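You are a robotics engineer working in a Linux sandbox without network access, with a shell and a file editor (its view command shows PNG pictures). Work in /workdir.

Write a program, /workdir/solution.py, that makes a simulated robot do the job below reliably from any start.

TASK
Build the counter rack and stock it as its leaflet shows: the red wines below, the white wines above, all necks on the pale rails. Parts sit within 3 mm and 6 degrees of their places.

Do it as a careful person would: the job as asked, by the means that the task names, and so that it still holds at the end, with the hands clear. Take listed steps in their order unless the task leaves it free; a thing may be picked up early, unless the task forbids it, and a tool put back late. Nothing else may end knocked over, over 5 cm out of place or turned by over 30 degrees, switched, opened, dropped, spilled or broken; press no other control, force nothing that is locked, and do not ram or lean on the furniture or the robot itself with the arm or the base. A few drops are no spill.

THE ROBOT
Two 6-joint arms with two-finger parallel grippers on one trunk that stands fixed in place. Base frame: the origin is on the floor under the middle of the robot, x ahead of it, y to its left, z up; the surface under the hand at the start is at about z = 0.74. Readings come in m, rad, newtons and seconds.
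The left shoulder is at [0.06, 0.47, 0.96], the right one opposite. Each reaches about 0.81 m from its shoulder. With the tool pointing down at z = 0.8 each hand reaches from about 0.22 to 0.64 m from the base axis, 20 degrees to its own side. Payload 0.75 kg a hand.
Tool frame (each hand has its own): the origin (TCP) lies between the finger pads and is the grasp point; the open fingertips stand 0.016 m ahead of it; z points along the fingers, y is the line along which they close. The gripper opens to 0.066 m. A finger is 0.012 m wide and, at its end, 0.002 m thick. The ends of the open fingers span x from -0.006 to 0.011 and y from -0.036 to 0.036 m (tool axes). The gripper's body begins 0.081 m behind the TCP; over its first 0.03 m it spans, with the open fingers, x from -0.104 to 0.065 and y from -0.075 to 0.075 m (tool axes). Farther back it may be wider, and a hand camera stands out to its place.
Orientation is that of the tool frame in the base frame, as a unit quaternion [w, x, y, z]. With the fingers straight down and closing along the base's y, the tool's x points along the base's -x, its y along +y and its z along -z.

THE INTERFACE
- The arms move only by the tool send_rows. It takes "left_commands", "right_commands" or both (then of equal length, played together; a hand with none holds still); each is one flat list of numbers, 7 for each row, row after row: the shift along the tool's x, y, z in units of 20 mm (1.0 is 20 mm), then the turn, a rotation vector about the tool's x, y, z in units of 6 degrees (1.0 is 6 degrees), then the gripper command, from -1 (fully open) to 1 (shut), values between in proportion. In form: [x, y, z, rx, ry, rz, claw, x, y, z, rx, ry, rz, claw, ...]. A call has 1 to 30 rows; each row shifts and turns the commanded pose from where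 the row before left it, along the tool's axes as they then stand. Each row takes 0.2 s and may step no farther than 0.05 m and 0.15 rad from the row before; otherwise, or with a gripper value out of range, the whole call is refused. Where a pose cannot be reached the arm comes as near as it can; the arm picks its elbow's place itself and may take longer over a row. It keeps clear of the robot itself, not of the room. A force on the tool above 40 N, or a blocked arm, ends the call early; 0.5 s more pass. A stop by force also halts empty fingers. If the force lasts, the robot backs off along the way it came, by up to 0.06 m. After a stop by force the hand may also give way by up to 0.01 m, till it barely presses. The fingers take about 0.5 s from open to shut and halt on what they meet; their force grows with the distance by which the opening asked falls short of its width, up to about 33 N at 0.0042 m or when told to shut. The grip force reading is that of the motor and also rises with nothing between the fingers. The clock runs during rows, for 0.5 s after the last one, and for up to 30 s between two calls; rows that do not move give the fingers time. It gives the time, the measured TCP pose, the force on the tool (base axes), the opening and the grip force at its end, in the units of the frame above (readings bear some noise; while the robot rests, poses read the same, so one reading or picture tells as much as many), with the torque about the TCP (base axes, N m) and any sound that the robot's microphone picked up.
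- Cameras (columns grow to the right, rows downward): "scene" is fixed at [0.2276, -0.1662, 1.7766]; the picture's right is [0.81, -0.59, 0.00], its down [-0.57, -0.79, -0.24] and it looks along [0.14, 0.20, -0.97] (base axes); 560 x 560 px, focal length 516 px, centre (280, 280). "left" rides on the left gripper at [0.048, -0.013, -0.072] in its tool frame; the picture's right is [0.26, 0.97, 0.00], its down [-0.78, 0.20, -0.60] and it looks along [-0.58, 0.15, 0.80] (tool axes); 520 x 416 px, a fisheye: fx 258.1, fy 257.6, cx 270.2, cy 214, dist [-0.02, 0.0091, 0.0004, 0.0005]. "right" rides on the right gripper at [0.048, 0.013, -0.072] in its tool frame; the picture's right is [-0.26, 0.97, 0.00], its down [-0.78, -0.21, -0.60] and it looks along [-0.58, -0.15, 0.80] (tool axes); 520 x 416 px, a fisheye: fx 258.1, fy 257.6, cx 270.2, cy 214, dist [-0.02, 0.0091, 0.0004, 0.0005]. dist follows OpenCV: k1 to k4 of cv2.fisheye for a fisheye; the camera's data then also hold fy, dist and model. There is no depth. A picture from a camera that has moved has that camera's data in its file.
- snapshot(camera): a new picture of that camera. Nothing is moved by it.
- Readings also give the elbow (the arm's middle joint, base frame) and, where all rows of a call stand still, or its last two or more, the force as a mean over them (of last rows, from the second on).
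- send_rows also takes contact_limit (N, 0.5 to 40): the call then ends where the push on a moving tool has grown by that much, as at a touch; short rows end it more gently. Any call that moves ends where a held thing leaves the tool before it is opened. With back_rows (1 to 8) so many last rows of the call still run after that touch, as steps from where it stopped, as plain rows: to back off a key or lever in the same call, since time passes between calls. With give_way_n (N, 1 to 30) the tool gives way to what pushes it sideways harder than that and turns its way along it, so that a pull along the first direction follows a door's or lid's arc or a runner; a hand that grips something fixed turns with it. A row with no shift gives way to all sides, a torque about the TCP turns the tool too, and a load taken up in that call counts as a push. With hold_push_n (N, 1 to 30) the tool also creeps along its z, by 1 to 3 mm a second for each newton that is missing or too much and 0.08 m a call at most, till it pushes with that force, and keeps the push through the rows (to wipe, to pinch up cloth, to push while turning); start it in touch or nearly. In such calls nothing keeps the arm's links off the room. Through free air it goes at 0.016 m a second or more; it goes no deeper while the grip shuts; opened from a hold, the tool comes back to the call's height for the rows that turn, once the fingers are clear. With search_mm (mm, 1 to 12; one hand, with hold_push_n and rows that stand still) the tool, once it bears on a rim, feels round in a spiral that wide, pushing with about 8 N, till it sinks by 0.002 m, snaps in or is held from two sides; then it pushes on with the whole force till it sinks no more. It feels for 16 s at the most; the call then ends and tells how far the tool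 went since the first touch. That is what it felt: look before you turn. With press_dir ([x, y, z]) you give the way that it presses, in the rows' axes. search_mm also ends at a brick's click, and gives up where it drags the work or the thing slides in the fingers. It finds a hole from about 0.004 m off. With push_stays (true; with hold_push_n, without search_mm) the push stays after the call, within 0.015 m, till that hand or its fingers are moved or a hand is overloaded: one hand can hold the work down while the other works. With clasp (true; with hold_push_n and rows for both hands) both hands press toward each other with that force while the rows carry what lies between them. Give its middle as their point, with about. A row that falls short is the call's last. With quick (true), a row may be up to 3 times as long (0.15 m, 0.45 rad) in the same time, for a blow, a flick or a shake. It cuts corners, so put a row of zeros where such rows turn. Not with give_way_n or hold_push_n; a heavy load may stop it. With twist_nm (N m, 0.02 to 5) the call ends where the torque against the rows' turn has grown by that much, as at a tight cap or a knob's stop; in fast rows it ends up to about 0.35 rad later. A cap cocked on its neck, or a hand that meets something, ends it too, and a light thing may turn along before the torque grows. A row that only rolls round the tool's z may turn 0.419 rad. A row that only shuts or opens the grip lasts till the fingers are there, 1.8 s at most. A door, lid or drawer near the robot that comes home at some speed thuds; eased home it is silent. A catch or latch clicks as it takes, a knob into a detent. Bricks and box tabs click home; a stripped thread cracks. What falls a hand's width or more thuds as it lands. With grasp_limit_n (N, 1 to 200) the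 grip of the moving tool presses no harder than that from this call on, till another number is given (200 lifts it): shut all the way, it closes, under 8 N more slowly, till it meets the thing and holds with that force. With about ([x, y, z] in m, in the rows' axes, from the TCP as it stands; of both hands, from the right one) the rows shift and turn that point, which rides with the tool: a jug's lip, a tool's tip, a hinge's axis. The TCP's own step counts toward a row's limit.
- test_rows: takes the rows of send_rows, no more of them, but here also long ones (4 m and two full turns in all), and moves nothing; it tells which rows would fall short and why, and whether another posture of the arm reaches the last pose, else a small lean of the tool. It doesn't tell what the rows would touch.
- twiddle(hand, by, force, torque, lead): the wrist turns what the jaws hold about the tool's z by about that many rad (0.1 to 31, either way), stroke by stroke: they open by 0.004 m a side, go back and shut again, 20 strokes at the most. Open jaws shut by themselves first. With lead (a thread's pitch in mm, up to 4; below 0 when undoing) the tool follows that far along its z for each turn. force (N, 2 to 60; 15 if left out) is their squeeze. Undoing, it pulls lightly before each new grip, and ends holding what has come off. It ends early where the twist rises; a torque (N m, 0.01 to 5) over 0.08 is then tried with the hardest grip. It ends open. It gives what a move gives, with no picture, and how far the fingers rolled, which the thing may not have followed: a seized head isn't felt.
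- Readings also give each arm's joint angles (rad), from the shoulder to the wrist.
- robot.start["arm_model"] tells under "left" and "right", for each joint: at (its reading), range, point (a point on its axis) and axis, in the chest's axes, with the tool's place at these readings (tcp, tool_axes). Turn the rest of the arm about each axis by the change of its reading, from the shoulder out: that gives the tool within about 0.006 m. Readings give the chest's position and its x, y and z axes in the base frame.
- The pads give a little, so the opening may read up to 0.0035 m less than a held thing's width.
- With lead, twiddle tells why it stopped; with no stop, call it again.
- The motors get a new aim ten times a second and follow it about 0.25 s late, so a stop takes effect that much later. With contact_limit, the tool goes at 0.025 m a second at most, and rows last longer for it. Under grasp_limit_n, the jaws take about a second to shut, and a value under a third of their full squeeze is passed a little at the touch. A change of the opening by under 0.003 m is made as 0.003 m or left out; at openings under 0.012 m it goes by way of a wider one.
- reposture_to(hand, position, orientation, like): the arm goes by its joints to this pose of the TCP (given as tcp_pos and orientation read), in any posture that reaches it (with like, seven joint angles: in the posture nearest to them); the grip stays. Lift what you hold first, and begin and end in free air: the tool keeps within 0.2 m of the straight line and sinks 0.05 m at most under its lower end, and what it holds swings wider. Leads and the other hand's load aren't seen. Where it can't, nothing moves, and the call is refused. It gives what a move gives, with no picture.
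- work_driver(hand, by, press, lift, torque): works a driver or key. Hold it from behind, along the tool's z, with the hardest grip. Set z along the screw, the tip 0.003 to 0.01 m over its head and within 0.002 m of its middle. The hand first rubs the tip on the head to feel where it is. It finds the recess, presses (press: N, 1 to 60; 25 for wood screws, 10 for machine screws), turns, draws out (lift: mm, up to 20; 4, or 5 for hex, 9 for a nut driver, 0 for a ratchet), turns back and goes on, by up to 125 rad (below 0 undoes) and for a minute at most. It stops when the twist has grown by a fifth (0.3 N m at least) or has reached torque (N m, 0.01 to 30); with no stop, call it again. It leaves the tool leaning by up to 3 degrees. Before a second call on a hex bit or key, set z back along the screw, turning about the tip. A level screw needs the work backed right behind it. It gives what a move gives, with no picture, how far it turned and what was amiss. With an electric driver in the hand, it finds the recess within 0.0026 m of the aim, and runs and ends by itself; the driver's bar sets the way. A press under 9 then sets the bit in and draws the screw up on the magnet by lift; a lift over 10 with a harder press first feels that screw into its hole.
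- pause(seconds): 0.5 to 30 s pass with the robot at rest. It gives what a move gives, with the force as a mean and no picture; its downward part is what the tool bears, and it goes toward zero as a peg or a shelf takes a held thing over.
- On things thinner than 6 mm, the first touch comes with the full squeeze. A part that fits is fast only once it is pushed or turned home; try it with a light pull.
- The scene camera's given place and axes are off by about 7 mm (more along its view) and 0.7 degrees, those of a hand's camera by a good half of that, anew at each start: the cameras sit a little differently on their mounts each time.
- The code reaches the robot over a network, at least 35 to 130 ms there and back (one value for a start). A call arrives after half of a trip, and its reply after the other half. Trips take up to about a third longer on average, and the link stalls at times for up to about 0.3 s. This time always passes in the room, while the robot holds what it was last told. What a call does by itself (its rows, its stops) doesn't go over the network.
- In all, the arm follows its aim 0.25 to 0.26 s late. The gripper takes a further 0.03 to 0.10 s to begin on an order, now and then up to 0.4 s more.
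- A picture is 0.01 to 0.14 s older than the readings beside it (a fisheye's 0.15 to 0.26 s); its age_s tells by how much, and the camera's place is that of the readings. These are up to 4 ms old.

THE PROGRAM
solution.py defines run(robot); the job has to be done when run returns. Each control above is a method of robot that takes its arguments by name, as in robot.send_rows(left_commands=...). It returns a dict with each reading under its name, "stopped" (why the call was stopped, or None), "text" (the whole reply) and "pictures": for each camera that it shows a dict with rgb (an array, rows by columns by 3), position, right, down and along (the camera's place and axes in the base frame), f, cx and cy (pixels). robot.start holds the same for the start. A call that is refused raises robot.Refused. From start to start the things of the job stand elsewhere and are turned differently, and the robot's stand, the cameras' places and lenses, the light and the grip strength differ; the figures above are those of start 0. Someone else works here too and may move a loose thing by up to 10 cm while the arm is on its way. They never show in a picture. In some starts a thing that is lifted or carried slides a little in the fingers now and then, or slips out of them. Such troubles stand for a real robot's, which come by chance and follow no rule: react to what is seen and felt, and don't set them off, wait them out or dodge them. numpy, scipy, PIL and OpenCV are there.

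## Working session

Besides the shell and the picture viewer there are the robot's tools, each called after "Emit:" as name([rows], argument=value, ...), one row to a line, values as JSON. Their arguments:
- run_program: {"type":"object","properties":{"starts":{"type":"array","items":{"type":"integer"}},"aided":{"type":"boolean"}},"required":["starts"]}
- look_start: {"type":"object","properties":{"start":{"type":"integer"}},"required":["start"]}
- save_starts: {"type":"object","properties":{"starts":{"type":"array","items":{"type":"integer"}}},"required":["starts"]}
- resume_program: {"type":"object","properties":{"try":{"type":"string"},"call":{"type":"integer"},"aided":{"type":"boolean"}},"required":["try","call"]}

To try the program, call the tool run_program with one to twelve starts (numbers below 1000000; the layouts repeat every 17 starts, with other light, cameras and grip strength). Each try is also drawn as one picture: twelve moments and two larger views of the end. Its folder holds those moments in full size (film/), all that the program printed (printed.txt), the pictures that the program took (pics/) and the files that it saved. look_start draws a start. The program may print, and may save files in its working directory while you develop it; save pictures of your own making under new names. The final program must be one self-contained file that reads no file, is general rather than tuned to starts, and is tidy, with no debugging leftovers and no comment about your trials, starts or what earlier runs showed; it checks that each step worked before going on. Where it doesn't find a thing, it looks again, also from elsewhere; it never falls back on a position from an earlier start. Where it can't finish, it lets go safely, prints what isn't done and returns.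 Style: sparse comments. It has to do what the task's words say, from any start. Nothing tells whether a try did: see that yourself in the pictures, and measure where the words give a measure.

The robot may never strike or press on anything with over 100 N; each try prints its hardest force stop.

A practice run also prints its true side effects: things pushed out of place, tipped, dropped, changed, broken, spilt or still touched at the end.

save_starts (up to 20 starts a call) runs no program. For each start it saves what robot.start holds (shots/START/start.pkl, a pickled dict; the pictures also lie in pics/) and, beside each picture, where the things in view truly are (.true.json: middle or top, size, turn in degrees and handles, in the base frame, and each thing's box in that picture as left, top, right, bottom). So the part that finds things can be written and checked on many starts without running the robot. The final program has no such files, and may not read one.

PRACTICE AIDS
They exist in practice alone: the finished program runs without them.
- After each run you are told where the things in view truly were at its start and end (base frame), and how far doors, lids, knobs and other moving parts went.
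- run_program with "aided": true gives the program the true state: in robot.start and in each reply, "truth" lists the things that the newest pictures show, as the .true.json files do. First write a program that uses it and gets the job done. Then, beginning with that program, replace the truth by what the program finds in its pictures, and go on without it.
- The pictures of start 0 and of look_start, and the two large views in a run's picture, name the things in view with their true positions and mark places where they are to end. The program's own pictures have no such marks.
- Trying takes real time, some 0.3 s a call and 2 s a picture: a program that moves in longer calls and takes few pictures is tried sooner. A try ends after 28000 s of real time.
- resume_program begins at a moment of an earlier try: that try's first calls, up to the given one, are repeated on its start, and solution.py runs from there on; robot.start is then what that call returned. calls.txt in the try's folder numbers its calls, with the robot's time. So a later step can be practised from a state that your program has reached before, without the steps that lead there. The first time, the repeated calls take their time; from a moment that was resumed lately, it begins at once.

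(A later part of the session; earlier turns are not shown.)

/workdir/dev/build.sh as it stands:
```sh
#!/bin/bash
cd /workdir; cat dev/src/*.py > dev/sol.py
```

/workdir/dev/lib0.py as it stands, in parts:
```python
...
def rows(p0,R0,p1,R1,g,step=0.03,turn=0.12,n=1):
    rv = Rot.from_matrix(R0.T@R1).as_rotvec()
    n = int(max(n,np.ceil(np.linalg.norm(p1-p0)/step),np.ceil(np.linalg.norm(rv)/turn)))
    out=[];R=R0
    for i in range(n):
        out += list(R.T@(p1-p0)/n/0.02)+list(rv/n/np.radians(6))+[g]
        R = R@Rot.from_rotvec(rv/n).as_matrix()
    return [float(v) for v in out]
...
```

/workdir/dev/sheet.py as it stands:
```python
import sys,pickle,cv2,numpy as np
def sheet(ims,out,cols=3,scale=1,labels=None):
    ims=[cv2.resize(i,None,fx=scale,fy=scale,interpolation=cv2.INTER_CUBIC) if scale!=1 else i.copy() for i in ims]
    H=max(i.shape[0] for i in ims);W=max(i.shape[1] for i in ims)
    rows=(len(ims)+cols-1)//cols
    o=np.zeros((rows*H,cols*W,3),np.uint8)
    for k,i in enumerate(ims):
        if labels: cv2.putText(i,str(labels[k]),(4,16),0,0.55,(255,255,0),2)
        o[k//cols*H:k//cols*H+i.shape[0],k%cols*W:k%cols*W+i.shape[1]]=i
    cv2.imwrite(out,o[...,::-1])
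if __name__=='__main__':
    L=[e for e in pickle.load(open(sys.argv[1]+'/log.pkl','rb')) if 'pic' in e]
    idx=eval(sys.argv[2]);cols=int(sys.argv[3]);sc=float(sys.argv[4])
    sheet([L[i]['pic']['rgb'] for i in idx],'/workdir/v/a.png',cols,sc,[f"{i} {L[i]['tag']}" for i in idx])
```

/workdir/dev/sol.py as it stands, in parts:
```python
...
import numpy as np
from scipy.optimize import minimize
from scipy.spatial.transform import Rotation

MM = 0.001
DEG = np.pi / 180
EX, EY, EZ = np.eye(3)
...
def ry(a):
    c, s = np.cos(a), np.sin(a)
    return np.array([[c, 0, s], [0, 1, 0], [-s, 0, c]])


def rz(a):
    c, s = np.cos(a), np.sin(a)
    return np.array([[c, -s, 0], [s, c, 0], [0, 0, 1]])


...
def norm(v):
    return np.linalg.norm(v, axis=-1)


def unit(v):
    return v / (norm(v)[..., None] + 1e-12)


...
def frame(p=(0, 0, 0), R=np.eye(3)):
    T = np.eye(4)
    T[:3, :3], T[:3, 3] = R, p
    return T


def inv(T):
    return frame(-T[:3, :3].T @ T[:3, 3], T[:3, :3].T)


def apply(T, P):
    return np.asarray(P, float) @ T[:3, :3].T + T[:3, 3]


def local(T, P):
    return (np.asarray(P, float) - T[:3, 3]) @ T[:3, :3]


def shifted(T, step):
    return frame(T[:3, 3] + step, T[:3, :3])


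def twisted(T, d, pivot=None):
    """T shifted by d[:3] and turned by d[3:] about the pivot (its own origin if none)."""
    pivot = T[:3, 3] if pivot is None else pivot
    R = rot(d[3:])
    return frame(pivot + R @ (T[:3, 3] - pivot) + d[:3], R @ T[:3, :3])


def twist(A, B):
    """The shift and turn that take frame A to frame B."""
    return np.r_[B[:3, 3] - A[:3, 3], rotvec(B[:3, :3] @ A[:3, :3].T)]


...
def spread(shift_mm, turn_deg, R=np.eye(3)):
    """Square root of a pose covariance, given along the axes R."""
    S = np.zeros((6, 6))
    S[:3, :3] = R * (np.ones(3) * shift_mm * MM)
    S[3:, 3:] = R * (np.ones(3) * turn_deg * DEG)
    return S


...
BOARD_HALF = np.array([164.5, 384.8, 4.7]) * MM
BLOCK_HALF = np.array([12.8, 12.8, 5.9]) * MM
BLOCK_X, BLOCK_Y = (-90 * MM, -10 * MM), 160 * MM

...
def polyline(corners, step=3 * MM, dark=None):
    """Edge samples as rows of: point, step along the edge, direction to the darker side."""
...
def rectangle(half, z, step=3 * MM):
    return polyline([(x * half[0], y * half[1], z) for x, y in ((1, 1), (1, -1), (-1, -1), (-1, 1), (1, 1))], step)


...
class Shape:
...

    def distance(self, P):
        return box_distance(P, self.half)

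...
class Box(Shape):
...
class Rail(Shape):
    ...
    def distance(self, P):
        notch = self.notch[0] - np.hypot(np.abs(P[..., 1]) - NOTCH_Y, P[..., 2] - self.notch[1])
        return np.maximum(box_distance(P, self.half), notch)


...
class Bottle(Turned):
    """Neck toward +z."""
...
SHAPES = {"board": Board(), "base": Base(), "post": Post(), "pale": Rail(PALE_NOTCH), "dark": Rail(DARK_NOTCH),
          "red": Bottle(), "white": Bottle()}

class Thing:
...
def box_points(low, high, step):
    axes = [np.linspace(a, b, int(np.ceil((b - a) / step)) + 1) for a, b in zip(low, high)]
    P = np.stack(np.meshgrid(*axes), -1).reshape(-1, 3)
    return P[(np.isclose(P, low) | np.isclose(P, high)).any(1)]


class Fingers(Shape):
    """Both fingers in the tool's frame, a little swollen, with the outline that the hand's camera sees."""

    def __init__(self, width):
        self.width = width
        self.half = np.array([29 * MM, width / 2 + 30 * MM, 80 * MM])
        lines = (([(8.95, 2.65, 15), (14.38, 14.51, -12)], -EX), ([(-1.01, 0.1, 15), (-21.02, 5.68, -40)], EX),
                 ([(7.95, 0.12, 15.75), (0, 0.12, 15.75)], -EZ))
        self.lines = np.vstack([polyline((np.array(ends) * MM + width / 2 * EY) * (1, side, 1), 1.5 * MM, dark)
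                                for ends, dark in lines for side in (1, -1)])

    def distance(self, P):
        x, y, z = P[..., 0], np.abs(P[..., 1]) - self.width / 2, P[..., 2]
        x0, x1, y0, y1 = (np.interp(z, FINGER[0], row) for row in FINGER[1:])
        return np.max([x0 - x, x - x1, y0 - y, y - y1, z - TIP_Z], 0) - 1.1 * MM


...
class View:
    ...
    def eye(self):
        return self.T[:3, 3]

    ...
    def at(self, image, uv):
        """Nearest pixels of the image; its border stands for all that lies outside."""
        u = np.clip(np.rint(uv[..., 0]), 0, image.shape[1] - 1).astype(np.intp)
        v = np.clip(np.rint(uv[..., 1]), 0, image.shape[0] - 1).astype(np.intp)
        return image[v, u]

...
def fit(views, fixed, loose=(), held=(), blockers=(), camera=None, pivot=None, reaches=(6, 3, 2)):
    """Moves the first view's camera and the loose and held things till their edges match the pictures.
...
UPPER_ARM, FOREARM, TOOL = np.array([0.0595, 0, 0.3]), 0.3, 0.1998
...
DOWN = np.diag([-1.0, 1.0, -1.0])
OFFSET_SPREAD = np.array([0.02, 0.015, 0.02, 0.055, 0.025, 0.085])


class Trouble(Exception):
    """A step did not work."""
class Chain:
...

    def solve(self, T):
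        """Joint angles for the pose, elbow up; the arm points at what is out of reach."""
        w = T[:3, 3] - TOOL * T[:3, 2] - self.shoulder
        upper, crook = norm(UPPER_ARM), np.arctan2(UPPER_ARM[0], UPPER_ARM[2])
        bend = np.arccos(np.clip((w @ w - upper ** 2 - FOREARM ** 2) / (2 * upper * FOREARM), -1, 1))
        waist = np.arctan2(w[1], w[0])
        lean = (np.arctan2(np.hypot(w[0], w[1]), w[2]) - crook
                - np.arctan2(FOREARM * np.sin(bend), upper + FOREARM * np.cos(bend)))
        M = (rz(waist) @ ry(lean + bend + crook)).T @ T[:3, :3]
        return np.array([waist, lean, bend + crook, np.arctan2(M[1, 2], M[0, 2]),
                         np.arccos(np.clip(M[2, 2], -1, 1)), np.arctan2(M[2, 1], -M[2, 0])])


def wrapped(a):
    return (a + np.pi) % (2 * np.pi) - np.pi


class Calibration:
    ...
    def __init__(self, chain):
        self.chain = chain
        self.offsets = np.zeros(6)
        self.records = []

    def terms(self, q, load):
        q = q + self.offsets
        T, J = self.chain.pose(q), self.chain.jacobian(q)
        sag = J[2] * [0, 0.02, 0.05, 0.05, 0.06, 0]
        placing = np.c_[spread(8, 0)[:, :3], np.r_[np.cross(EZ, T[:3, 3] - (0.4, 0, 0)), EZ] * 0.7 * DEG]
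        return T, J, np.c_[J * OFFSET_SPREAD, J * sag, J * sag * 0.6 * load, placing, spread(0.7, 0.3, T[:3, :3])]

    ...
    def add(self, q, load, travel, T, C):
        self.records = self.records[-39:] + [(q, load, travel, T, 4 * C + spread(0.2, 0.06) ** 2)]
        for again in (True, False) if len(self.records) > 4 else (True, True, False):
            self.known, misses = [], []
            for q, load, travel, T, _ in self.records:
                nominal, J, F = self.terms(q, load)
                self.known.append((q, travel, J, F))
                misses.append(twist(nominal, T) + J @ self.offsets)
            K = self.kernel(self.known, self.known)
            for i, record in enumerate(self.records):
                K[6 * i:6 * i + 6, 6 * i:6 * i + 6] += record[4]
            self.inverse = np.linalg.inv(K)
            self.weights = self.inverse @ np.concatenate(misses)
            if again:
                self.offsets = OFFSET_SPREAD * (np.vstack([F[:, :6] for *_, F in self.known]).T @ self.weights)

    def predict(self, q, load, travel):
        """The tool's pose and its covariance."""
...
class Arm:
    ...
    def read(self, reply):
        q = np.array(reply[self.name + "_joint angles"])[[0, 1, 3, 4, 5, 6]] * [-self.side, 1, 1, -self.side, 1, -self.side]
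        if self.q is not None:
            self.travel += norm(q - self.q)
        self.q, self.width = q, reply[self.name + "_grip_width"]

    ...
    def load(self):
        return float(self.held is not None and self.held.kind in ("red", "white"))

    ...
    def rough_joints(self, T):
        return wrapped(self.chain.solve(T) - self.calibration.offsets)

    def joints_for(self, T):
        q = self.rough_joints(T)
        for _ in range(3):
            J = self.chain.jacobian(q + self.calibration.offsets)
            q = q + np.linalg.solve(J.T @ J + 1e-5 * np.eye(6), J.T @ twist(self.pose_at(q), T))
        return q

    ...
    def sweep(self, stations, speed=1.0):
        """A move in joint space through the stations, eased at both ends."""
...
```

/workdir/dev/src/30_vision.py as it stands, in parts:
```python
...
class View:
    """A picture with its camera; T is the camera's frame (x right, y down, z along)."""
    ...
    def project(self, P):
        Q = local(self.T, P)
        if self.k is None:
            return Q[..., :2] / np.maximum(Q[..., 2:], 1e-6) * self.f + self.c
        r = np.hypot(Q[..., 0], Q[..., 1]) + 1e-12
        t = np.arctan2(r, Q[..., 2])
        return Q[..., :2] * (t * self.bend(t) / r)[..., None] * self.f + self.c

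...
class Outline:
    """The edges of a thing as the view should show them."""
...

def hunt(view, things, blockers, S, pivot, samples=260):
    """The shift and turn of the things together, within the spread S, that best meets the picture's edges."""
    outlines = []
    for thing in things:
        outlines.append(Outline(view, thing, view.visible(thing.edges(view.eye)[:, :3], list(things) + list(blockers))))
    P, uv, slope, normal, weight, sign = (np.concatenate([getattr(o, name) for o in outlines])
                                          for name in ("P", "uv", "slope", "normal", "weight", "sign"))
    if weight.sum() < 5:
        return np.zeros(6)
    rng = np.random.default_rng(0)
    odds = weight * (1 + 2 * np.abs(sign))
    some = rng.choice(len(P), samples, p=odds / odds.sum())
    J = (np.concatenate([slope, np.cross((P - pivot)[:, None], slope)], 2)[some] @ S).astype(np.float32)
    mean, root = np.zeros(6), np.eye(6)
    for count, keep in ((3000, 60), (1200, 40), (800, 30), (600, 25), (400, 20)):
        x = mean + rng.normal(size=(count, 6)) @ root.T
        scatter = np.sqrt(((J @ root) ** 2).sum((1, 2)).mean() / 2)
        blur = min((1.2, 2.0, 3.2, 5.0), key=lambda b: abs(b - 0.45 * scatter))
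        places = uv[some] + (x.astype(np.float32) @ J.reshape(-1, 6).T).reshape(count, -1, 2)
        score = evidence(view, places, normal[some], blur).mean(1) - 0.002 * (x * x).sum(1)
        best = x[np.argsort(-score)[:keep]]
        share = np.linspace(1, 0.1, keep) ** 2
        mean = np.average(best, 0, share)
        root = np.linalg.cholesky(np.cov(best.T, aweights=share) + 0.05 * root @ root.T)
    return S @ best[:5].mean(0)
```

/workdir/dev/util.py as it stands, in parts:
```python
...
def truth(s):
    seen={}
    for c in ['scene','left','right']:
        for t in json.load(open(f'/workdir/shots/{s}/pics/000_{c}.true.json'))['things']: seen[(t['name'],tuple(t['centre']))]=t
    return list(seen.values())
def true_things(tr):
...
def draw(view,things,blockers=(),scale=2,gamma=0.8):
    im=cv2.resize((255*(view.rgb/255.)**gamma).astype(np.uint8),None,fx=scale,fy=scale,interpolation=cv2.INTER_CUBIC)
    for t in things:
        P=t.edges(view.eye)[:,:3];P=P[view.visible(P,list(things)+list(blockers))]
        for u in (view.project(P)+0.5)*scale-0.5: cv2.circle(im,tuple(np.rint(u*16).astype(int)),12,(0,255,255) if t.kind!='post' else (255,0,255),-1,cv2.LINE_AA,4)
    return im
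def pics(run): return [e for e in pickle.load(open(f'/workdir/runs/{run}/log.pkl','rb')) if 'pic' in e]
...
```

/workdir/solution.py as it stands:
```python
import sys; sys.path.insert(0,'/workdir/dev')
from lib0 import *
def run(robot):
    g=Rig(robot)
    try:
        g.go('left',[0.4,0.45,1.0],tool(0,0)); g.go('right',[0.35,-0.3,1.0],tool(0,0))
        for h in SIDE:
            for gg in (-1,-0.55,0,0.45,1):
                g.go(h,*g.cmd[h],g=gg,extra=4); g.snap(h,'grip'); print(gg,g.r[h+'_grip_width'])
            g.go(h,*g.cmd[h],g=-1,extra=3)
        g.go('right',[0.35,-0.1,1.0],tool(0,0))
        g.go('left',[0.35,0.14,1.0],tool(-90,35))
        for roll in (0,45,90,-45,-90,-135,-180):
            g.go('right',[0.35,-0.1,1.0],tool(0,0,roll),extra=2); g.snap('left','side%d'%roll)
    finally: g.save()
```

```bash
cd /workdir && cat > dev/t11.py <<'E'
from util import *
def grid(xs,ys): return np.array(list(itertools.product(xs,ys)))
def poses(P,Rs):
    T=np.tile(np.eye(4),(len(Rs),len(P),1,1));T[:,:,:3,3]=P;T[:,:,:3,:3]=np.array(Rs)[:,None];return T.reshape(-1,4,4)
HALF=np.array([148.5,210,1])*MM
ims=[]
for s in range(17):
    d=pickle.load(open(f'/workdir/shots/{s}/start.pkl','rb'));v=View(d['pictures']['scene'])
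    tt=true_things(truth(s));fx=[t for t in tt if t.kind in('board','base')];piv=fx[0].p
    dd=hunt(v,fx,[],spread(14,0.8),piv);v.T=twisted(v.T,-dd,piv)
    m,_=fit([v],fx,camera=spread(14,0.8),pivot=piv)
    t0=time.time()
    G=grid(np.arange(.6,.95,.01),np.arange(-.35,.351,.01))
    P=poses(np.c_[G,np.full(len(G),.74+.1325)],[rz(a)@ry(-63.2*DEG) for a in np.arange(-45,45,3)*DEG])
    white=cv2.GaussianBlur(np.log(v.smooth[...,2]+10),(0,0),3)
    side=[]
    for sign in (1,-1):
        Q=rectangle(HALF-sign*10*MM,0,40*MM)[:,:3]
        side.append(v.at(white,v.project(P[:,None,:3,3]+Q@P[:,:3,:3].transpose(0,2,1))))
    sc=np.clip(side[0]-side[1],-.2,.3).mean(1)
    T=P[sc.argmax()]
    L=Thing('leaflet',T,Box(HALF,8*MM));
    m,_=fit([v],[],loose=[(L,spread((10,10,3),(0.1,0.1,2))+np.diag([0,0,0,0,0,0]))])
    S=spread((5,5,3),(0.1,2,2),np.eye(3));m,_=fit([v],[],loose=[(L,S)])
    tl=[t for t in truth(s) if 'leaflet' in t['name']]
    print(s,'%.2f'%sc.max(),L.p,np.degrees(np.arcsin(L.T[2,0])).round(1),np.degrees(np.arctan2(-L.T[0,1],L.T[1,1])).round(1),np.round(m[L],2),'%.1fs'%(time.time()-t0),tl and (tl[0]['centre'],tl[0]['yaw']+90))
    ims.append(draw(v,[L],scale=1))
sheet(ims,'/workdir/v/a.png',6,0.55)
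E
cd dev; python t11.py
```

```text
Traceback (most recent call last):
  File "/workdir/dev/t11.py", line 20, in <module>
    sc=np.clip(side[0]-side[1],-.2,.3).mean(1)
               ~~~~~~~^~~~~~~~
ValueError: operands could not be broadcast together with shapes (74550,34) (74550,38) 
```

View /workdir/v/a.png

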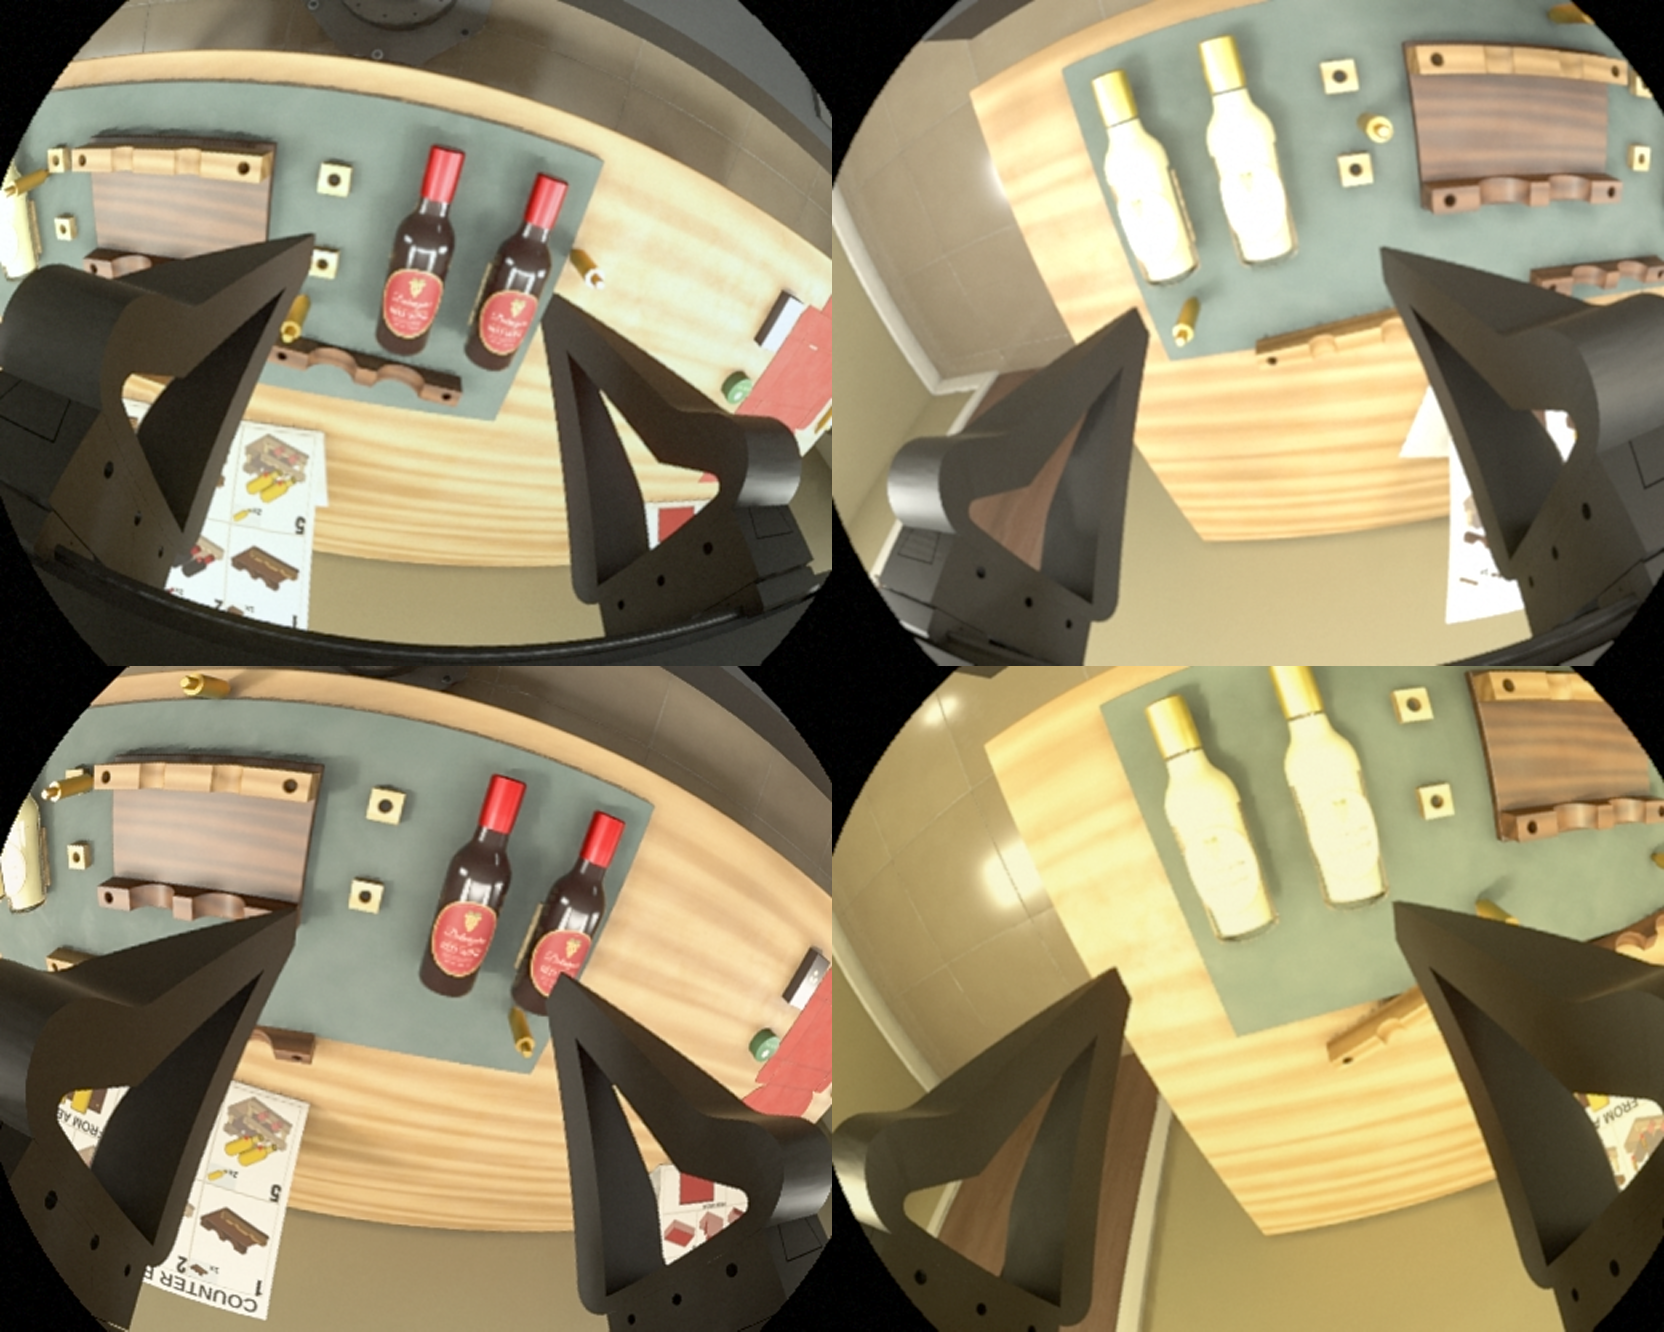

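```bash
cd /workdir/dev && python - <<'E'
s=open('t11.py').read()
s=s.replace("Q=rectangle(HALF-sign*10*MM,0,40*MM)[:,:3]","rows=rectangle(HALF,0,40*MM);Q=rows[:,:3]+sign*10*MM*unit(np.cross(rows[:,3:6],EZ))")
open('t11.py','w').write(s)
E
python t11.py
```

```text
0 0.19 [ 0.7208 -0.0788  0.8701] 62.2 -1.8 [  0.7  193.96] 0.4s []
1 0.23 [ 0.783  -0.1279  0.8807] 60.6 6.2 [  0.64 270.  ] 0.3s []
2 0.26 [ 0.7498 -0.0436  0.8773] 59.0 -15.8 [  0.92 233.  ] 0.3s ([0.77, -0.05, 0.873], -15.0)
3 0.22 [ 0.8439 -0.1162  0.8839] 61.8 14.4 [  0.57 270.  ] 0.3s []
4 0.17 [ 0.765  -0.118   0.8716] 61.4 5.5 [  0.82 186.  ] 0.3s []
5 0.23 [ 0.7344 -0.0361  0.8767] 58.7 4.2 [  0.91 270.  ] 0.4s []
6 0.20 [ 0.7924 -0.0868  0.8707] 61.8 -6.7 [  0.58 198.  ] 0.3s []
7 0.25 [ 0.7549 -0.0346  0.8758] 60.9 9.4 [  0.62 232.95] 0.3s []
8 0.24 [0.7124 0.0534 0.882 ] 59.5 -8.0 [  0.89 236.46] 0.3s ([0.738, 0.058, 0.873], -8.0)
9 0.21 [ 0.7265 -0.0982  0.8834] 59.2 2.7 [  0.79 201.  ] 0.3s []
10 0.22 [0.7696 0.0023 0.8747] 62.1 -0.1 [  0.59 233.  ] 0.4s []
11 0.24 [0.7174 0.0581 0.8784] 58.9 -1.3 [  0.9 241. ] 0.3s ([0.739, 0.059, 0.873], -1.0)
12 0.20 [0.7602 0.0736 0.8711] 61.6 11.2 [  0.75 213.  ] 0.3s []
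13 0.18 [ 0.744  -0.0707  0.8795] 59.2 3.4 [  0.89 185.  ] 0.3s ([0.766, -0.071, 0.873], 3.0)
14 0.22 [0.7788 0.0363 0.8733] 61.8 -0.1 [  0.7 216. ] 0.3s []
15 0.21 [ 0.7943 -0.0765  0.8765] 58.8 8.3 [  0.92 122.  ] 0.4s []
16 0.21 [ 0.7847 -0.0806  0.8742] 61.4 -4.4 [  0.6 228. ] 0.3s []
```

```bash
cd /workdir && python - <<'E'
p='dev/src/10_geom.py';s=open(p).read()
s=s.replace("from scipy.optimize import minimize\n","")
s=s.replace('''def inv(T):''','''def frames(places, turns):
    """Every turn at every place."""
    T = np.tile(np.eye(4), (len(turns), len(places), 1, 1))
    T[..., :3, 3], T[..., :3, :3] = places, np.array(turns)[:, None]
    return T.reshape(-1, 4, 4)


def grid(*axes):
    return np.stack(np.meshgrid(*axes), -1).reshape(-1, len(axes))


def inv(T):''')
s=s.replace('''def apply(T, P):
    return np.asarray(P, float) @ T[:3, :3].T + T[:3, 3]
''','''def apply(T, P):
    """Points of the frame T (or of each of several frames) in the room."""
    return np.asarray(P, float) @ T[..., :3, :3].swapaxes(-1, -2) + (T[:3, 3] if T.ndim == 2 else T[..., None, :3, 3])
''')
s=s.replace('''    return S

''','''    return S


def root(C):
    values, vectors = np.linalg.eigh(C)
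    return vectors * np.sqrt(np.maximum(values, 0))

''') if 'def root' not in s else s
if 'def root' not in s:
    s=s.rstrip()+'''


def root(C):
    values, vectors = np.linalg.eigh(C)
    return vectors * np.sqrt(np.maximum(values, 0))
'''
open(p,'w').write(s)

p='dev/src/20_shapes.py';s=open(p).read()
s=s.replace("BLOCK_X, BLOCK_Y =","LEAFLET_HALF, LEAFLET_LEAN = np.array([153, 210, 1]) * MM, 60 * DEG\nTABLE_Z, BOARD_Z, BASE_X = 0.74, 0.75, -40 * MM\nBLOCK_X, BLOCK_Y =")
s=s.replace('''"red": Bottle(), "white": Bottle()}''','''"red": Bottle(), "white": Bottle(), "leaflet": Box(LEAFLET_HALF, 8 * MM)}''')
s=s.replace('''    axes = [np.linspace(a, b, int(np.ceil((b - a) / step)) + 1) for a, b in zip(low, high)]
    P = np.stack(np.meshgrid(*axes), -1).reshape(-1, 3)
''','''    P = grid(*[np.linspace(a, b, int(np.ceil((b - a) / step)) + 1) for a, b in zip(low, high)])
''')
open(p,'w').write(s)

p='dev/src/30_vision.py';s=open(p).read()
s=s.replace("mean, root = np.zeros(6), np.eye(6)","mean, width = np.zeros(6), np.eye(6)").replace("@ root.T\n        scatter = np.sqrt(((J @ root)","@ width.T\n        scatter = np.sqrt(((J @ width)").replace("root = np.linalg.cholesky(np.cov(best.T, aweights=share) + 0.05 * root @ root.T)","width = root(np.cov(best.T, aweights=share) + 0.05 * width @ width.T)")
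s=s.replace("def hunt(view, things, blockers, S, pivot, samples=260):","def hunt(view, things, blockers, S, pivot, seed=0, samples=260):").replace("default_rng(0)","default_rng(seed)")
s+='''

def find_sheet(view, tone, half, poses, limits):
    """The pose in which a rectangle is most clearly higher in tone than what surrounds it."""
    tone = cv2.GaussianBlur(tone, (0, 0), 3)
    rows = rectangle(half, 0, 50 * MM)
    inside, outside = (view.at(tone, view.project(apply(poses, rows[:, :3] + margin * unit(np.cross(rows[:, 3:6], EZ)))))
                       for margin in (10 * MM, -10 * MM))
    return poses[np.clip(inside - outside, *limits).mean(1).argmax()]


def find_mount(views, nominal, width):
    """The hand camera's true place on the tool, from the outline of the dark fingers."""
    fingers = Thing("fingers", np.eye(4), Fingers(width))
    shifts = grid(*[np.arange(-n, n + 1) * 1.2 * MM for n in (11, 8, 13)])
    score = 0
    for view in views:
        view.T = nominal
        outline = Outline(view, fingers, slice(0, None, 2))
        grey = np.log(cv2.GaussianBlur(view.smooth.mean(-1), (0, 0), 1.5) + 15)
        uv, inward = view.project(outline.P - shifts[:, None]), 3.5 * outline.normal * outline.sign[:, None]
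        score = score + np.clip(view.at(grey, uv - inward) - view.at(grey, uv + inward), -0.3, 0.6).mean(1)
    for view in views:
        view.T = shifted(nominal, shifts[score.argmax()])
    coarse = views[0].T
    fit(views, [], loose=[(fingers, spread(3, 0.25))], reaches=(4, 3, 2))
    return inv(fingers.T) @ coarse
'''
open(p,'w').write(s)

p='dev/src/40_arm.py';s=open(p).read()
a=s.index('    def solve(self, T):');b=s.index('def wrapped')
s=s[:a]+'''    def solve(self, T):
        """Joint angles for one pose or many, elbow up; the arm points at what is out of reach."""
        w = T[..., :3, 3] - TOOL * T[..., :3, 2] - self.shoulder
        upper, crook = norm(UPPER_ARM), np.arctan2(UPPER_ARM[0], UPPER_ARM[2])
        bend = np.arccos(np.clip((norm(w) ** 2 - upper ** 2 - FOREARM ** 2) / (2 * upper * FOREARM), -1, 1))
        waist = np.arctan2(w[..., 1], w[..., 0])
        lean = (np.arctan2(norm(w[..., :2]), w[..., 2]) - crook
                - np.arctan2(FOREARM * np.sin(bend), upper + FOREARM * np.cos(bend)))
        fore = Rotation.from_euler("ZY", np.stack([waist, lean + bend + crook], -1).reshape(-1, 2)).as_matrix()
        M = fore.reshape(*waist.shape, 3, 3).swapaxes(-1, -2) @ T[..., :3, :3]
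        return np.stack([waist, lean, bend + crook, np.arctan2(M[..., 1, 2], M[..., 0, 2]),
                         np.arccos(np.clip(M[..., 2, 2], -1, 1)), np.arctan2(M[..., 2, 1], -M[..., 2, 0])], -1)


'''+s[b:]
s=s.replace("""        self.offsets = np.zeros(6)
        self.records = []""","""        self.offsets, self.shift = np.zeros(6), np.zeros(3)
        self.records = []""")
s=s.replace("placing = np.c_[spread(8, 0)[:, :3], np.r_[np.cross(EZ, T[:3, 3] - (0.4, 0, 0)), EZ] * 0.7 * DEG]","placing = np.c_[np.eye(6, 3) * SHIFT_SPREAD, np.r_[np.cross(EZ, T[:3, 3] - (0.4, 0, 0)), EZ] * 1 * DEG]")
s=s.replace("return T, J, np.c_[J * OFFSET_SPREAD, J * sag, J * sag * 0.6 * load, placing, spread(0.7, 0.3, T[:3, :3])]","return T, J, np.c_[J * OFFSET_SPREAD, placing, J * sag, J * sag * 0.6 * load, spread(0.7, 0.3, T[:3, :3])]")
s=s.replace("""                self.offsets = OFFSET_SPREAD * (np.vstack([F[:, :6] for *_, F in self.known]).T @ self.weights)""","""                learnt = np.vstack([F for *_, F in self.known]).T @ self.weights
                self.offsets, self.shift = OFFSET_SPREAD * learnt[:6], SHIFT_SPREAD * learnt[6:9]""")
s=s.replace("OFFSET_SPREAD = np.array([0.02, 0.015, 0.02, 0.055, 0.025, 0.085])","OFFSET_SPREAD = np.array([0.02, 0.015, 0.02, 0.055, 0.025, 0.085])\nSHIFT_SPREAD = np.array([14, 14, 5]) * MM")
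s=s.replace("""        return wrapped(self.chain.solve(T) - self.calibration.offsets)""","""        return wrapped(self.chain.solve(frame(-self.calibration.shift) @ T) - self.calibration.offsets)""")
open(p,'w').write(s)
E
cat > dev/src/50_cell.py <<'E'


# ---------------------------------------------------------------- what stands where

class Cell:
    """The robot's picture of the work place."""

    def __init__(self, robot):
        self.robot = robot
        self.arms = [Arm(robot, "left"), Arm(robot, "right")]
        self.board = self.base = self.leaflet = self.scene_pose = None
        self.parts = []

    def snapshot(self, camera):
        return View(self.robot.snapshot(camera=camera)["pictures"][camera])

    def find_board(self):
        view = self.snapshot("scene")
        red, green, blue = np.log(view.smooth + 10).transpose(2, 0, 1)
        yaws = np.arange(-45, 45, 3) * DEG
        across = np.arange(-0.35, 0.355, 0.01)
        T = find_sheet(view, np.clip(green - red, -0.15, 0.15), BOARD_HALF,
                       frames(grid(np.arange(0.28, 0.66, 0.01), across, [BOARD_Z]), [rz(a) for a in yaws]), (-1, 1))
        options = []
        for turn, seed in itertools.product((0, np.pi), (0, 1)):
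            board = Thing("board", T @ frame(R=rz(turn)))
            base = Thing("base", board.T @ frame(BASE_X * EX))
            given, S = view.T, spread((8, 8, 15), (0.7, 0.7, 2))
            view.T = twisted(given, -hunt(view, [board, base], [], S, board.p, seed), board.p)
            marks, _ = fit([view], [board], [(base, spread((2, 2, 0), (0, 0, 1)))], camera=S, pivot=board.p)
            options.append((marks[board][0] + marks[base][0], board, base, view.T))
            view.T = given
        share, self.board, self.base, view.T = max(options, key=lambda option: option[0])
        if share < 0.7:
            raise Trouble("the work board with the rack's base is not in sight")
        self.scene_pose = view.T
        places = grid(np.arange(0.55, 0.95, 0.01), across, [TABLE_Z + LEAFLET_HALF[0] * np.sin(LEAFLET_LEAN)])
        self.leaflet = Thing("leaflet", find_sheet(view, blue, LEAFLET_HALF,
                                                   frames(places, [rz(a) @ ry(-LEAFLET_LEAN) for a in yaws]), (-0.2, 0.3)))
        fit([view], [], [(self.leaflet, spread((8, 8, 2), (0.1, 0.5, 2)))], reaches=(6, 4, 3, 2))
        return view

    def look(self, arm):
        view = self.snapshot(arm.name)
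        T, C = arm.calibration.predict(arm.q, arm.load, arm.travel)
        view.T, pivot = T @ arm.mount, T[:3, 3]
        fixed = [self.board, self.base]
        fingers = Thing("fingers", T, Fingers(arm.width))
        S = root(2 * C)
        d = hunt(view, fixed, [fingers], S, pivot)
        view.T, fingers.T = twisted(view.T, -d, pivot), twisted(T, -d, pivot)
        marks, covariances = fit([view], fixed, held=[(fingers, np.zeros((6, 6)))], camera=S, pivot=pivot)
        view.marks = marks
        arm.calibration.add(arm.q, arm.load, arm.travel, fingers.T, covariances[0])
        return view
E
cat > dev/src/90_run.py <<'E'


def run(robot):
    import pickle
    log = []
    cell = Cell(robot)
    def park(arm):
        a = arm.side * 0.75
        arm.sweep([arm.chain.solve(frame(arm.chain.shoulder + rz(a) @ (0.27, 0, 0.08), rz(a) @ DOWN))])
    snap = robot.snapshot
    class R:
        def snapshot(self, camera):
            r = snap(camera=camera); log.append(dict(pic=r["pictures"][camera], cam=camera, truth=r.get("truth"))); return r
    cell.robot = R()
    for arm in cell.arms:
        views = [View(robot.start["pictures"][arm.name])]
        park(arm)
        views.append(cell.snapshot(arm.name))
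        single = [find_mount([v], arm.mount, arm.width) for v in views]
        arm.mount = find_mount(views, arm.mount, arm.width)
        print(arm.name, "mount", [(local(inv(m), [0, 0, 0]) * 0 + apply(inv(arm.mount) , apply(m, apply(inv(arm.mount), [0.004, 0, 0.012]))) * 0 + (apply(m @ inv(arm.mount), [0.004, 0, 0.012]) - [0.004, 0, 0.012]) * 1000).round(2) for m in single])
    view = cell.find_board()
    log[-1].update(T=view.T, board=cell.board.T, base=cell.base.T, leaflet=cell.leaflet.T)
    for arm in cell.arms:
        for x, y, turn, tilt in ((-0.02, 0.3, -20, -10), (-0.08, 0.1, -40, 10), (0.07, 0.16, -10, 0)):
            p = cell.board.p + (x, arm.side * y, 0.22)
            a = arm.side * turn * DEG
            T = frame(p, rz(a) @ ry(-tilt * DEG) @ DOWN)
            for _ in range(20):
                q = arm.rough_joints(T)
                if q[1] < 1.1 and q[2] > 0.7: break
                T = shifted(T, 0.015 * unit(arm.chain.shoulder - T[:3, 3]) * (1, 1, 0))
            arm.sweep([arm.joints_for(T)])
            before = arm.T
            view = cell.look(arm)
            print(arm.name, "aim miss", (twist(T, before) * np.r_[[1000] * 3, [57] * 3]).round(1), "corr", (twist(before, arm.T) * np.r_[[1000] * 3, [57] * 3]).round(1), [np.round(m, 2).tolist() for m in view.marks.values()])
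            log[-1].update(T=view.T, tool=arm.T, width=arm.width, q=arm.q)
        print(arm.calibration.offsets.round(3), arm.calibration.shift.round(4))
        park(arm)
    pickle.dump(log, open("log.pkl", "wb"))
E
dev/build.sh; cp dev/sol.py solution.py; cd dev; python -c "import sol"
```

```text
(no output)
```

Emit:
run_program(starts=[0,8], aided=true)

```text
start 0: the program ran to its end; ended at 39 s after 19 calls; force stops 0; side effects: none; picture: runs/006_start0/film.png
truly, at the start (base frame, m): brass rack post middle [0.272, 0.117, 0.785], turned -86.0 degrees; brass rack post middle [0.485, -0.369, 0.785], turned 18.0 degrees; brass rack post middle [0.582, 0.113, 0.775], turned 65.0 degrees; brass rack post middle [0.529, -0.013, 0.785], turned 148.0 degrees; pale neck rail middle [0.565, -0.146, 0.764], turned -108.0 degrees; dark body rail middle [0.534, 0.125, 0.764], turned -90.0 degrees; sealed red quarter bottle middle [0.365, 0.245, 0.775], turned 90.0 degrees; sealed red quarter bottle middle [0.365, 0.333, 0.775], turned 90.0 degrees; sealed white quarter bottle middle [0.365, -0.245, 0.775], turned 90.0 degrees; sealed white quarter bottle middle [0.365, -0.333, 0.775], turned 90.0 degrees; bottle rack base middle [0.369, 0.0, 0.77], turned -90.0 degrees; counter rack work board middle [0.409, 0.0, 0.751], turned -90.0 degrees
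truly, at the end (base frame, m): brass rack post middle [0.272, 0.117, 0.785], turned -86.0 degrees; brass rack post middle [0.485, -0.369, 0.785], turned 18.0 degrees; brass rack post middle [0.582, 0.113, 0.775], turned 65.0 degrees; brass rack post middle [0.529, -0.013, 0.785], turned 148.0 degrees; pale neck rail middle [0.565, -0.146, 0.764], turned -108.0 degrees; dark body rail middle [0.534, 0.125, 0.764], turned -90.0 degrees; sealed red quarter bottle middle [0.365, 0.245, 0.775], turned 90.0 degrees; sealed red quarter bottle middle [0.365, 0.333, 0.775], turned 90.0 degrees; sealed white quarter bottle middle [0.365, -0.245, 0.775], turned 90.0 degrees; sealed white quarter bottle middle [0.365, -0.333, 0.775], turned 90.0 degrees; chocolate carton middle [0.334, 0.745, 0.75], turned -90.0 degrees; sealed tea tin middle [0.454, 0.745, 0.751], turned -90.0 degrees
left mount [array([ 0. , -0. ,  3.6]), array([ 0., -0., -0.])]
right mount [array([ 0.,  0., -0.]), array([ 0.,  0., -0.])]
left aim miss [-1.1 -4.8  1.1  0.5 -0.7  0.1] corr [ 0.3  6.   0.8 -1.9  0.8  5.8] [[0.75, 222.69], [0.75, 178.78], [0.0, 0.0]]
left aim miss [ 3.1  1.3  0.5  0.2 -0.7  0.1] corr [-1.3  1.1 -1.4 -0.   0.1  0.1] [[0.63, 308.13], [0.59, 680.85], [0.0, 0.0]]
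left aim miss [-0.6 -2.1 -1.2 -0.   0.3  0.1] corr [ 0.7  0.2  1.4 -0.2 -0.   0.1] [[0.77, 144.65], [0.52, 280.64], [0.0, 0.0]]
[ 0.013 -0.002 -0.001 -0.052 -0.004 -0.074] [ 0.0027  0.0115 -0.0002]
right aim miss [-1.7  4.1  0.3 -0.1 -0.3 -0.2] corr [-0.9 13.2  0.6  5.2  1.4  4.4] [[0.76, 247.12], [0.72, 204.93], [0.0, 0.0]]
right aim miss [ 0.2  1.2  4.  -0.3 -0.7  0.3] corr [ 6.1  1.8  0.8 -0.3 -0.3 -0.3] [[0.68, 308.81], [0.7, 631.53], [0.0, 0.0]]
right aim miss [ 0.6  1.1 -2.   0.2  0.1 -0.2] corr [-0.1 -0.2 -0.3  0.2 -0.1 -0. ] [[0.71, 143.0], [0.63, 273.84], [0.0, 0.0]]
[-0.013  0.001 -0.004  0.074 -0.008 -0.116] [ 0.0029  0.0023 -0.0015]

start 8: the program ran to its end; ended at 41 s after 19 calls; force stops 0; side effects: none; picture: runs/006_start8/film.png
truly, at the start (base frame, m): brass rack post middle [0.598, 0.026, 0.752], turned -62.0 degrees; brass rack post middle [0.428, -0.399, 0.775], turned -103.0 degrees; brass rack post middle [0.533, -0.074, 0.785], turned -153.0 degrees; brass rack post middle [0.485, -0.142, 0.785], turned -171.0 degrees; pale neck rail middle [0.543, -0.228, 0.764], turned 86.0 degrees; dark body rail middle [0.55, 0.139, 0.764], turned 95.0 degrees; sealed red quarter bottle middle [0.365, 0.245, 0.775], turned 90.0 degrees; sealed red quarter bottle middle [0.365, 0.333, 0.775], turned 90.0 degrees; sealed white quarter bottle middle [0.365, -0.245, 0.775], turned 90.0 degrees; sealed white quarter bottle middle [0.365, -0.333, 0.775], turned 90.0 degrees; bottle rack base middle [0.369, 0.0, 0.77], turned -90.0 degrees; counter rack work board middle [0.409, 0.0, 0.751], turned -90.0 degrees; counter rack leaflet middle [0.738, 0.058, 0.873], turned -98.0 degrees
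truly, at the end (base frame, m): brass rack post middle [0.598, 0.026, 0.752], turned -62.0 degrees; brass rack post middle [0.428, -0.399, 0.775], turned -103.0 degrees; brass rack post middle [0.533, -0.074, 0.785], turned -153.0 degrees; brass rack post middle [0.485, -0.142, 0.785], turned -171.0 degrees; pale neck rail middle [0.543, -0.228, 0.764], turned 86.0 degrees; dark body rail middle [0.55, 0.139, 0.764], turned 95.0 degrees; sealed red quarter bottle middle [0.365, 0.245, 0.775], turned 90.0 degrees; sealed red quarter bottle middle [0.365, 0.333, 0.775], turned 90.0 degrees; sealed white quarter bottle middle [0.365, -0.245, 0.775], turned 90.0 degrees; sealed white quarter bottle middle [0.365, -0.333, 0.775], turned 90.0 degrees; chocolate carton middle [0.334, 0.745, 0.75], turned -90.0 degrees; sealed tea tin middle [0.454, 0.745, 0.751], turned -90.0 degrees
left mount [array([-0.,  0.,  0.]), array([-0. , -1.2,  0. ])]
right mount [array([ 2.4,  2.4, -7.2]), array([-0. , -0. ,  1.2])]
left aim miss [ 1.1 -1.9  3.7  0.2 -0.8  0.2] corr [ 2.9 11.  -0.9  2.8 -2.1 -0.5] [[0.8, 191.78], [0.81, 133.45], [0.0, 0.0]]
left aim miss [ 0.9 -1.6  0.9  0.2 -0.5 -0.2] corr [-3.8  1.9 -2.   0.2  0.3 -0. ] [[0.64, 295.16], [0.67, 671.34], [0.0, 0.0]]
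left aim miss [-1.2  0.1  0.3  0.1  0.3 -0. ] corr [-0.2  0.2  0.7 -0.1 -0.4 -0.1] [[0.8, 146.25], [0.6, 276.14], [0.0, 0.0]]
[-0.007  0.001 -0.006  0.059 -0.009 -0.016] [-0.006   0.0046 -0.0016]
right aim miss [-0.5  3.9  1.8  0.1 -0.5  0.1] corr [-0.7 13.9  5.9 -0.3 -2.5  2.9] [[0.62, 236.52], [0.65, 210.04], [0.0, 0.0]]
right aim miss [ 0.5  2.   0.5 -0.3 -0.8  0.2] corr [-1.6 -1.2 -2.1 -0.6  0.1 -0. ] [[0.55, 319.87], [0.62, 670.01], [0.0, 0.0]]
right aim miss [ 0.4  2.2 -0.5 -0.1  0.4 -0.2] corr [ 1.3  0.5 -0.   0.2 -0.6  0.2] [[0.69, 145.18], [0.46, 273.75], [0.0, 0.0]]
[ 0.016 -0.004 -0.013 -0.035 -0.016 -0.027] [-0.0076  0.0113  0.001 ]
```

```bash
cd /workdir && python - <<'E'
p='dev/src/20_shapes.py';s=open(p).read()
a=s.index('class Fingers');b=s.index('    def distance(self, P):\n        x, y, z = P[..., 0], np.abs')
s=s[:a]+'''class FingerOutline(Shape):
    """The edges of the dark fingers that the hand's camera sees, in the tool's frame."""

    def __init__(self, width):
        self.half = np.zeros(3)
        lines = (([(8.95, 2.65, 15), (14.38, 14.51, -12)], -EX), ([(-1.01, 0.1, 15), (-21.02, 5.68, -40)], EX),
                 ([(7.95, 0.12, 15.75), (0, 0.12, 15.75)], -EZ))
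        self.lines = np.vstack([polyline((np.array(ends) * MM + width / 2 * EY) * (1, side, 1), 1.5 * MM, dark)
                                for ends, dark in lines for side in (1, -1)])


class Fingers(Shape):
    """Both fingers, a little swollen, as they block the view."""

    def __init__(self, width):
        self.width = width
        self.half = np.array([29 * MM, width / 2 + 30 * MM, 80 * MM])

'''+s[b:]
open(p,'w').write(s)
p='dev/src/30_vision.py';s=open(p).read()
s=s.replace('fingers = Thing("fingers", np.eye(4), Fingers(width))','fingers = Thing("fingers", np.eye(4), FingerOutline(width))')
open(p,'w').write(s)
p='dev/src/90_run.py';s=open(p).read()
a=s.index('        print(arm.name, "mount"');b=s.index('    view = cell.find_board()')
s=s[:a]+'''        print(arm.name, "mount", [((apply(m @ inv(arm.mount), [0.004, 0, 0.012]) - [0.004, 0, 0.012]) * 1000).round(2).tolist() for m in single])
        log[-1].update(mount=arm.mount, first=robot.start["pictures"][arm.name], nominal=nominal)
'''+s[b:]
s=s.replace("        single = [","        nominal = arm.mount\n        single = [")
open(p,'w').write(s)
E
dev/build.sh; cp dev/sol.py solution.py; cat > dev/t12.py <<'E'
from util import *
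ims=[]
for run in ('006_start0','006_start8'):
    L=pics(run)
    for e in L:
        v=View(e['pic'])
        if 'T' in e:
            v.T=e['T'];th=[Thing(k,L[2][k]) for k in ('board','base','leaflet')]
            ims.append(draw(v,th,[Thing('f',e['tool'],Fingers(e['width']))] if 'tool' in e else [],scale=1))
        elif run=='006_start0' or 0: ims.append(v.rgb)
sheet(ims,'/workdir/v/a.png',4,0.9)
E
cd dev; python t12.py
```

```text
(no output)
```

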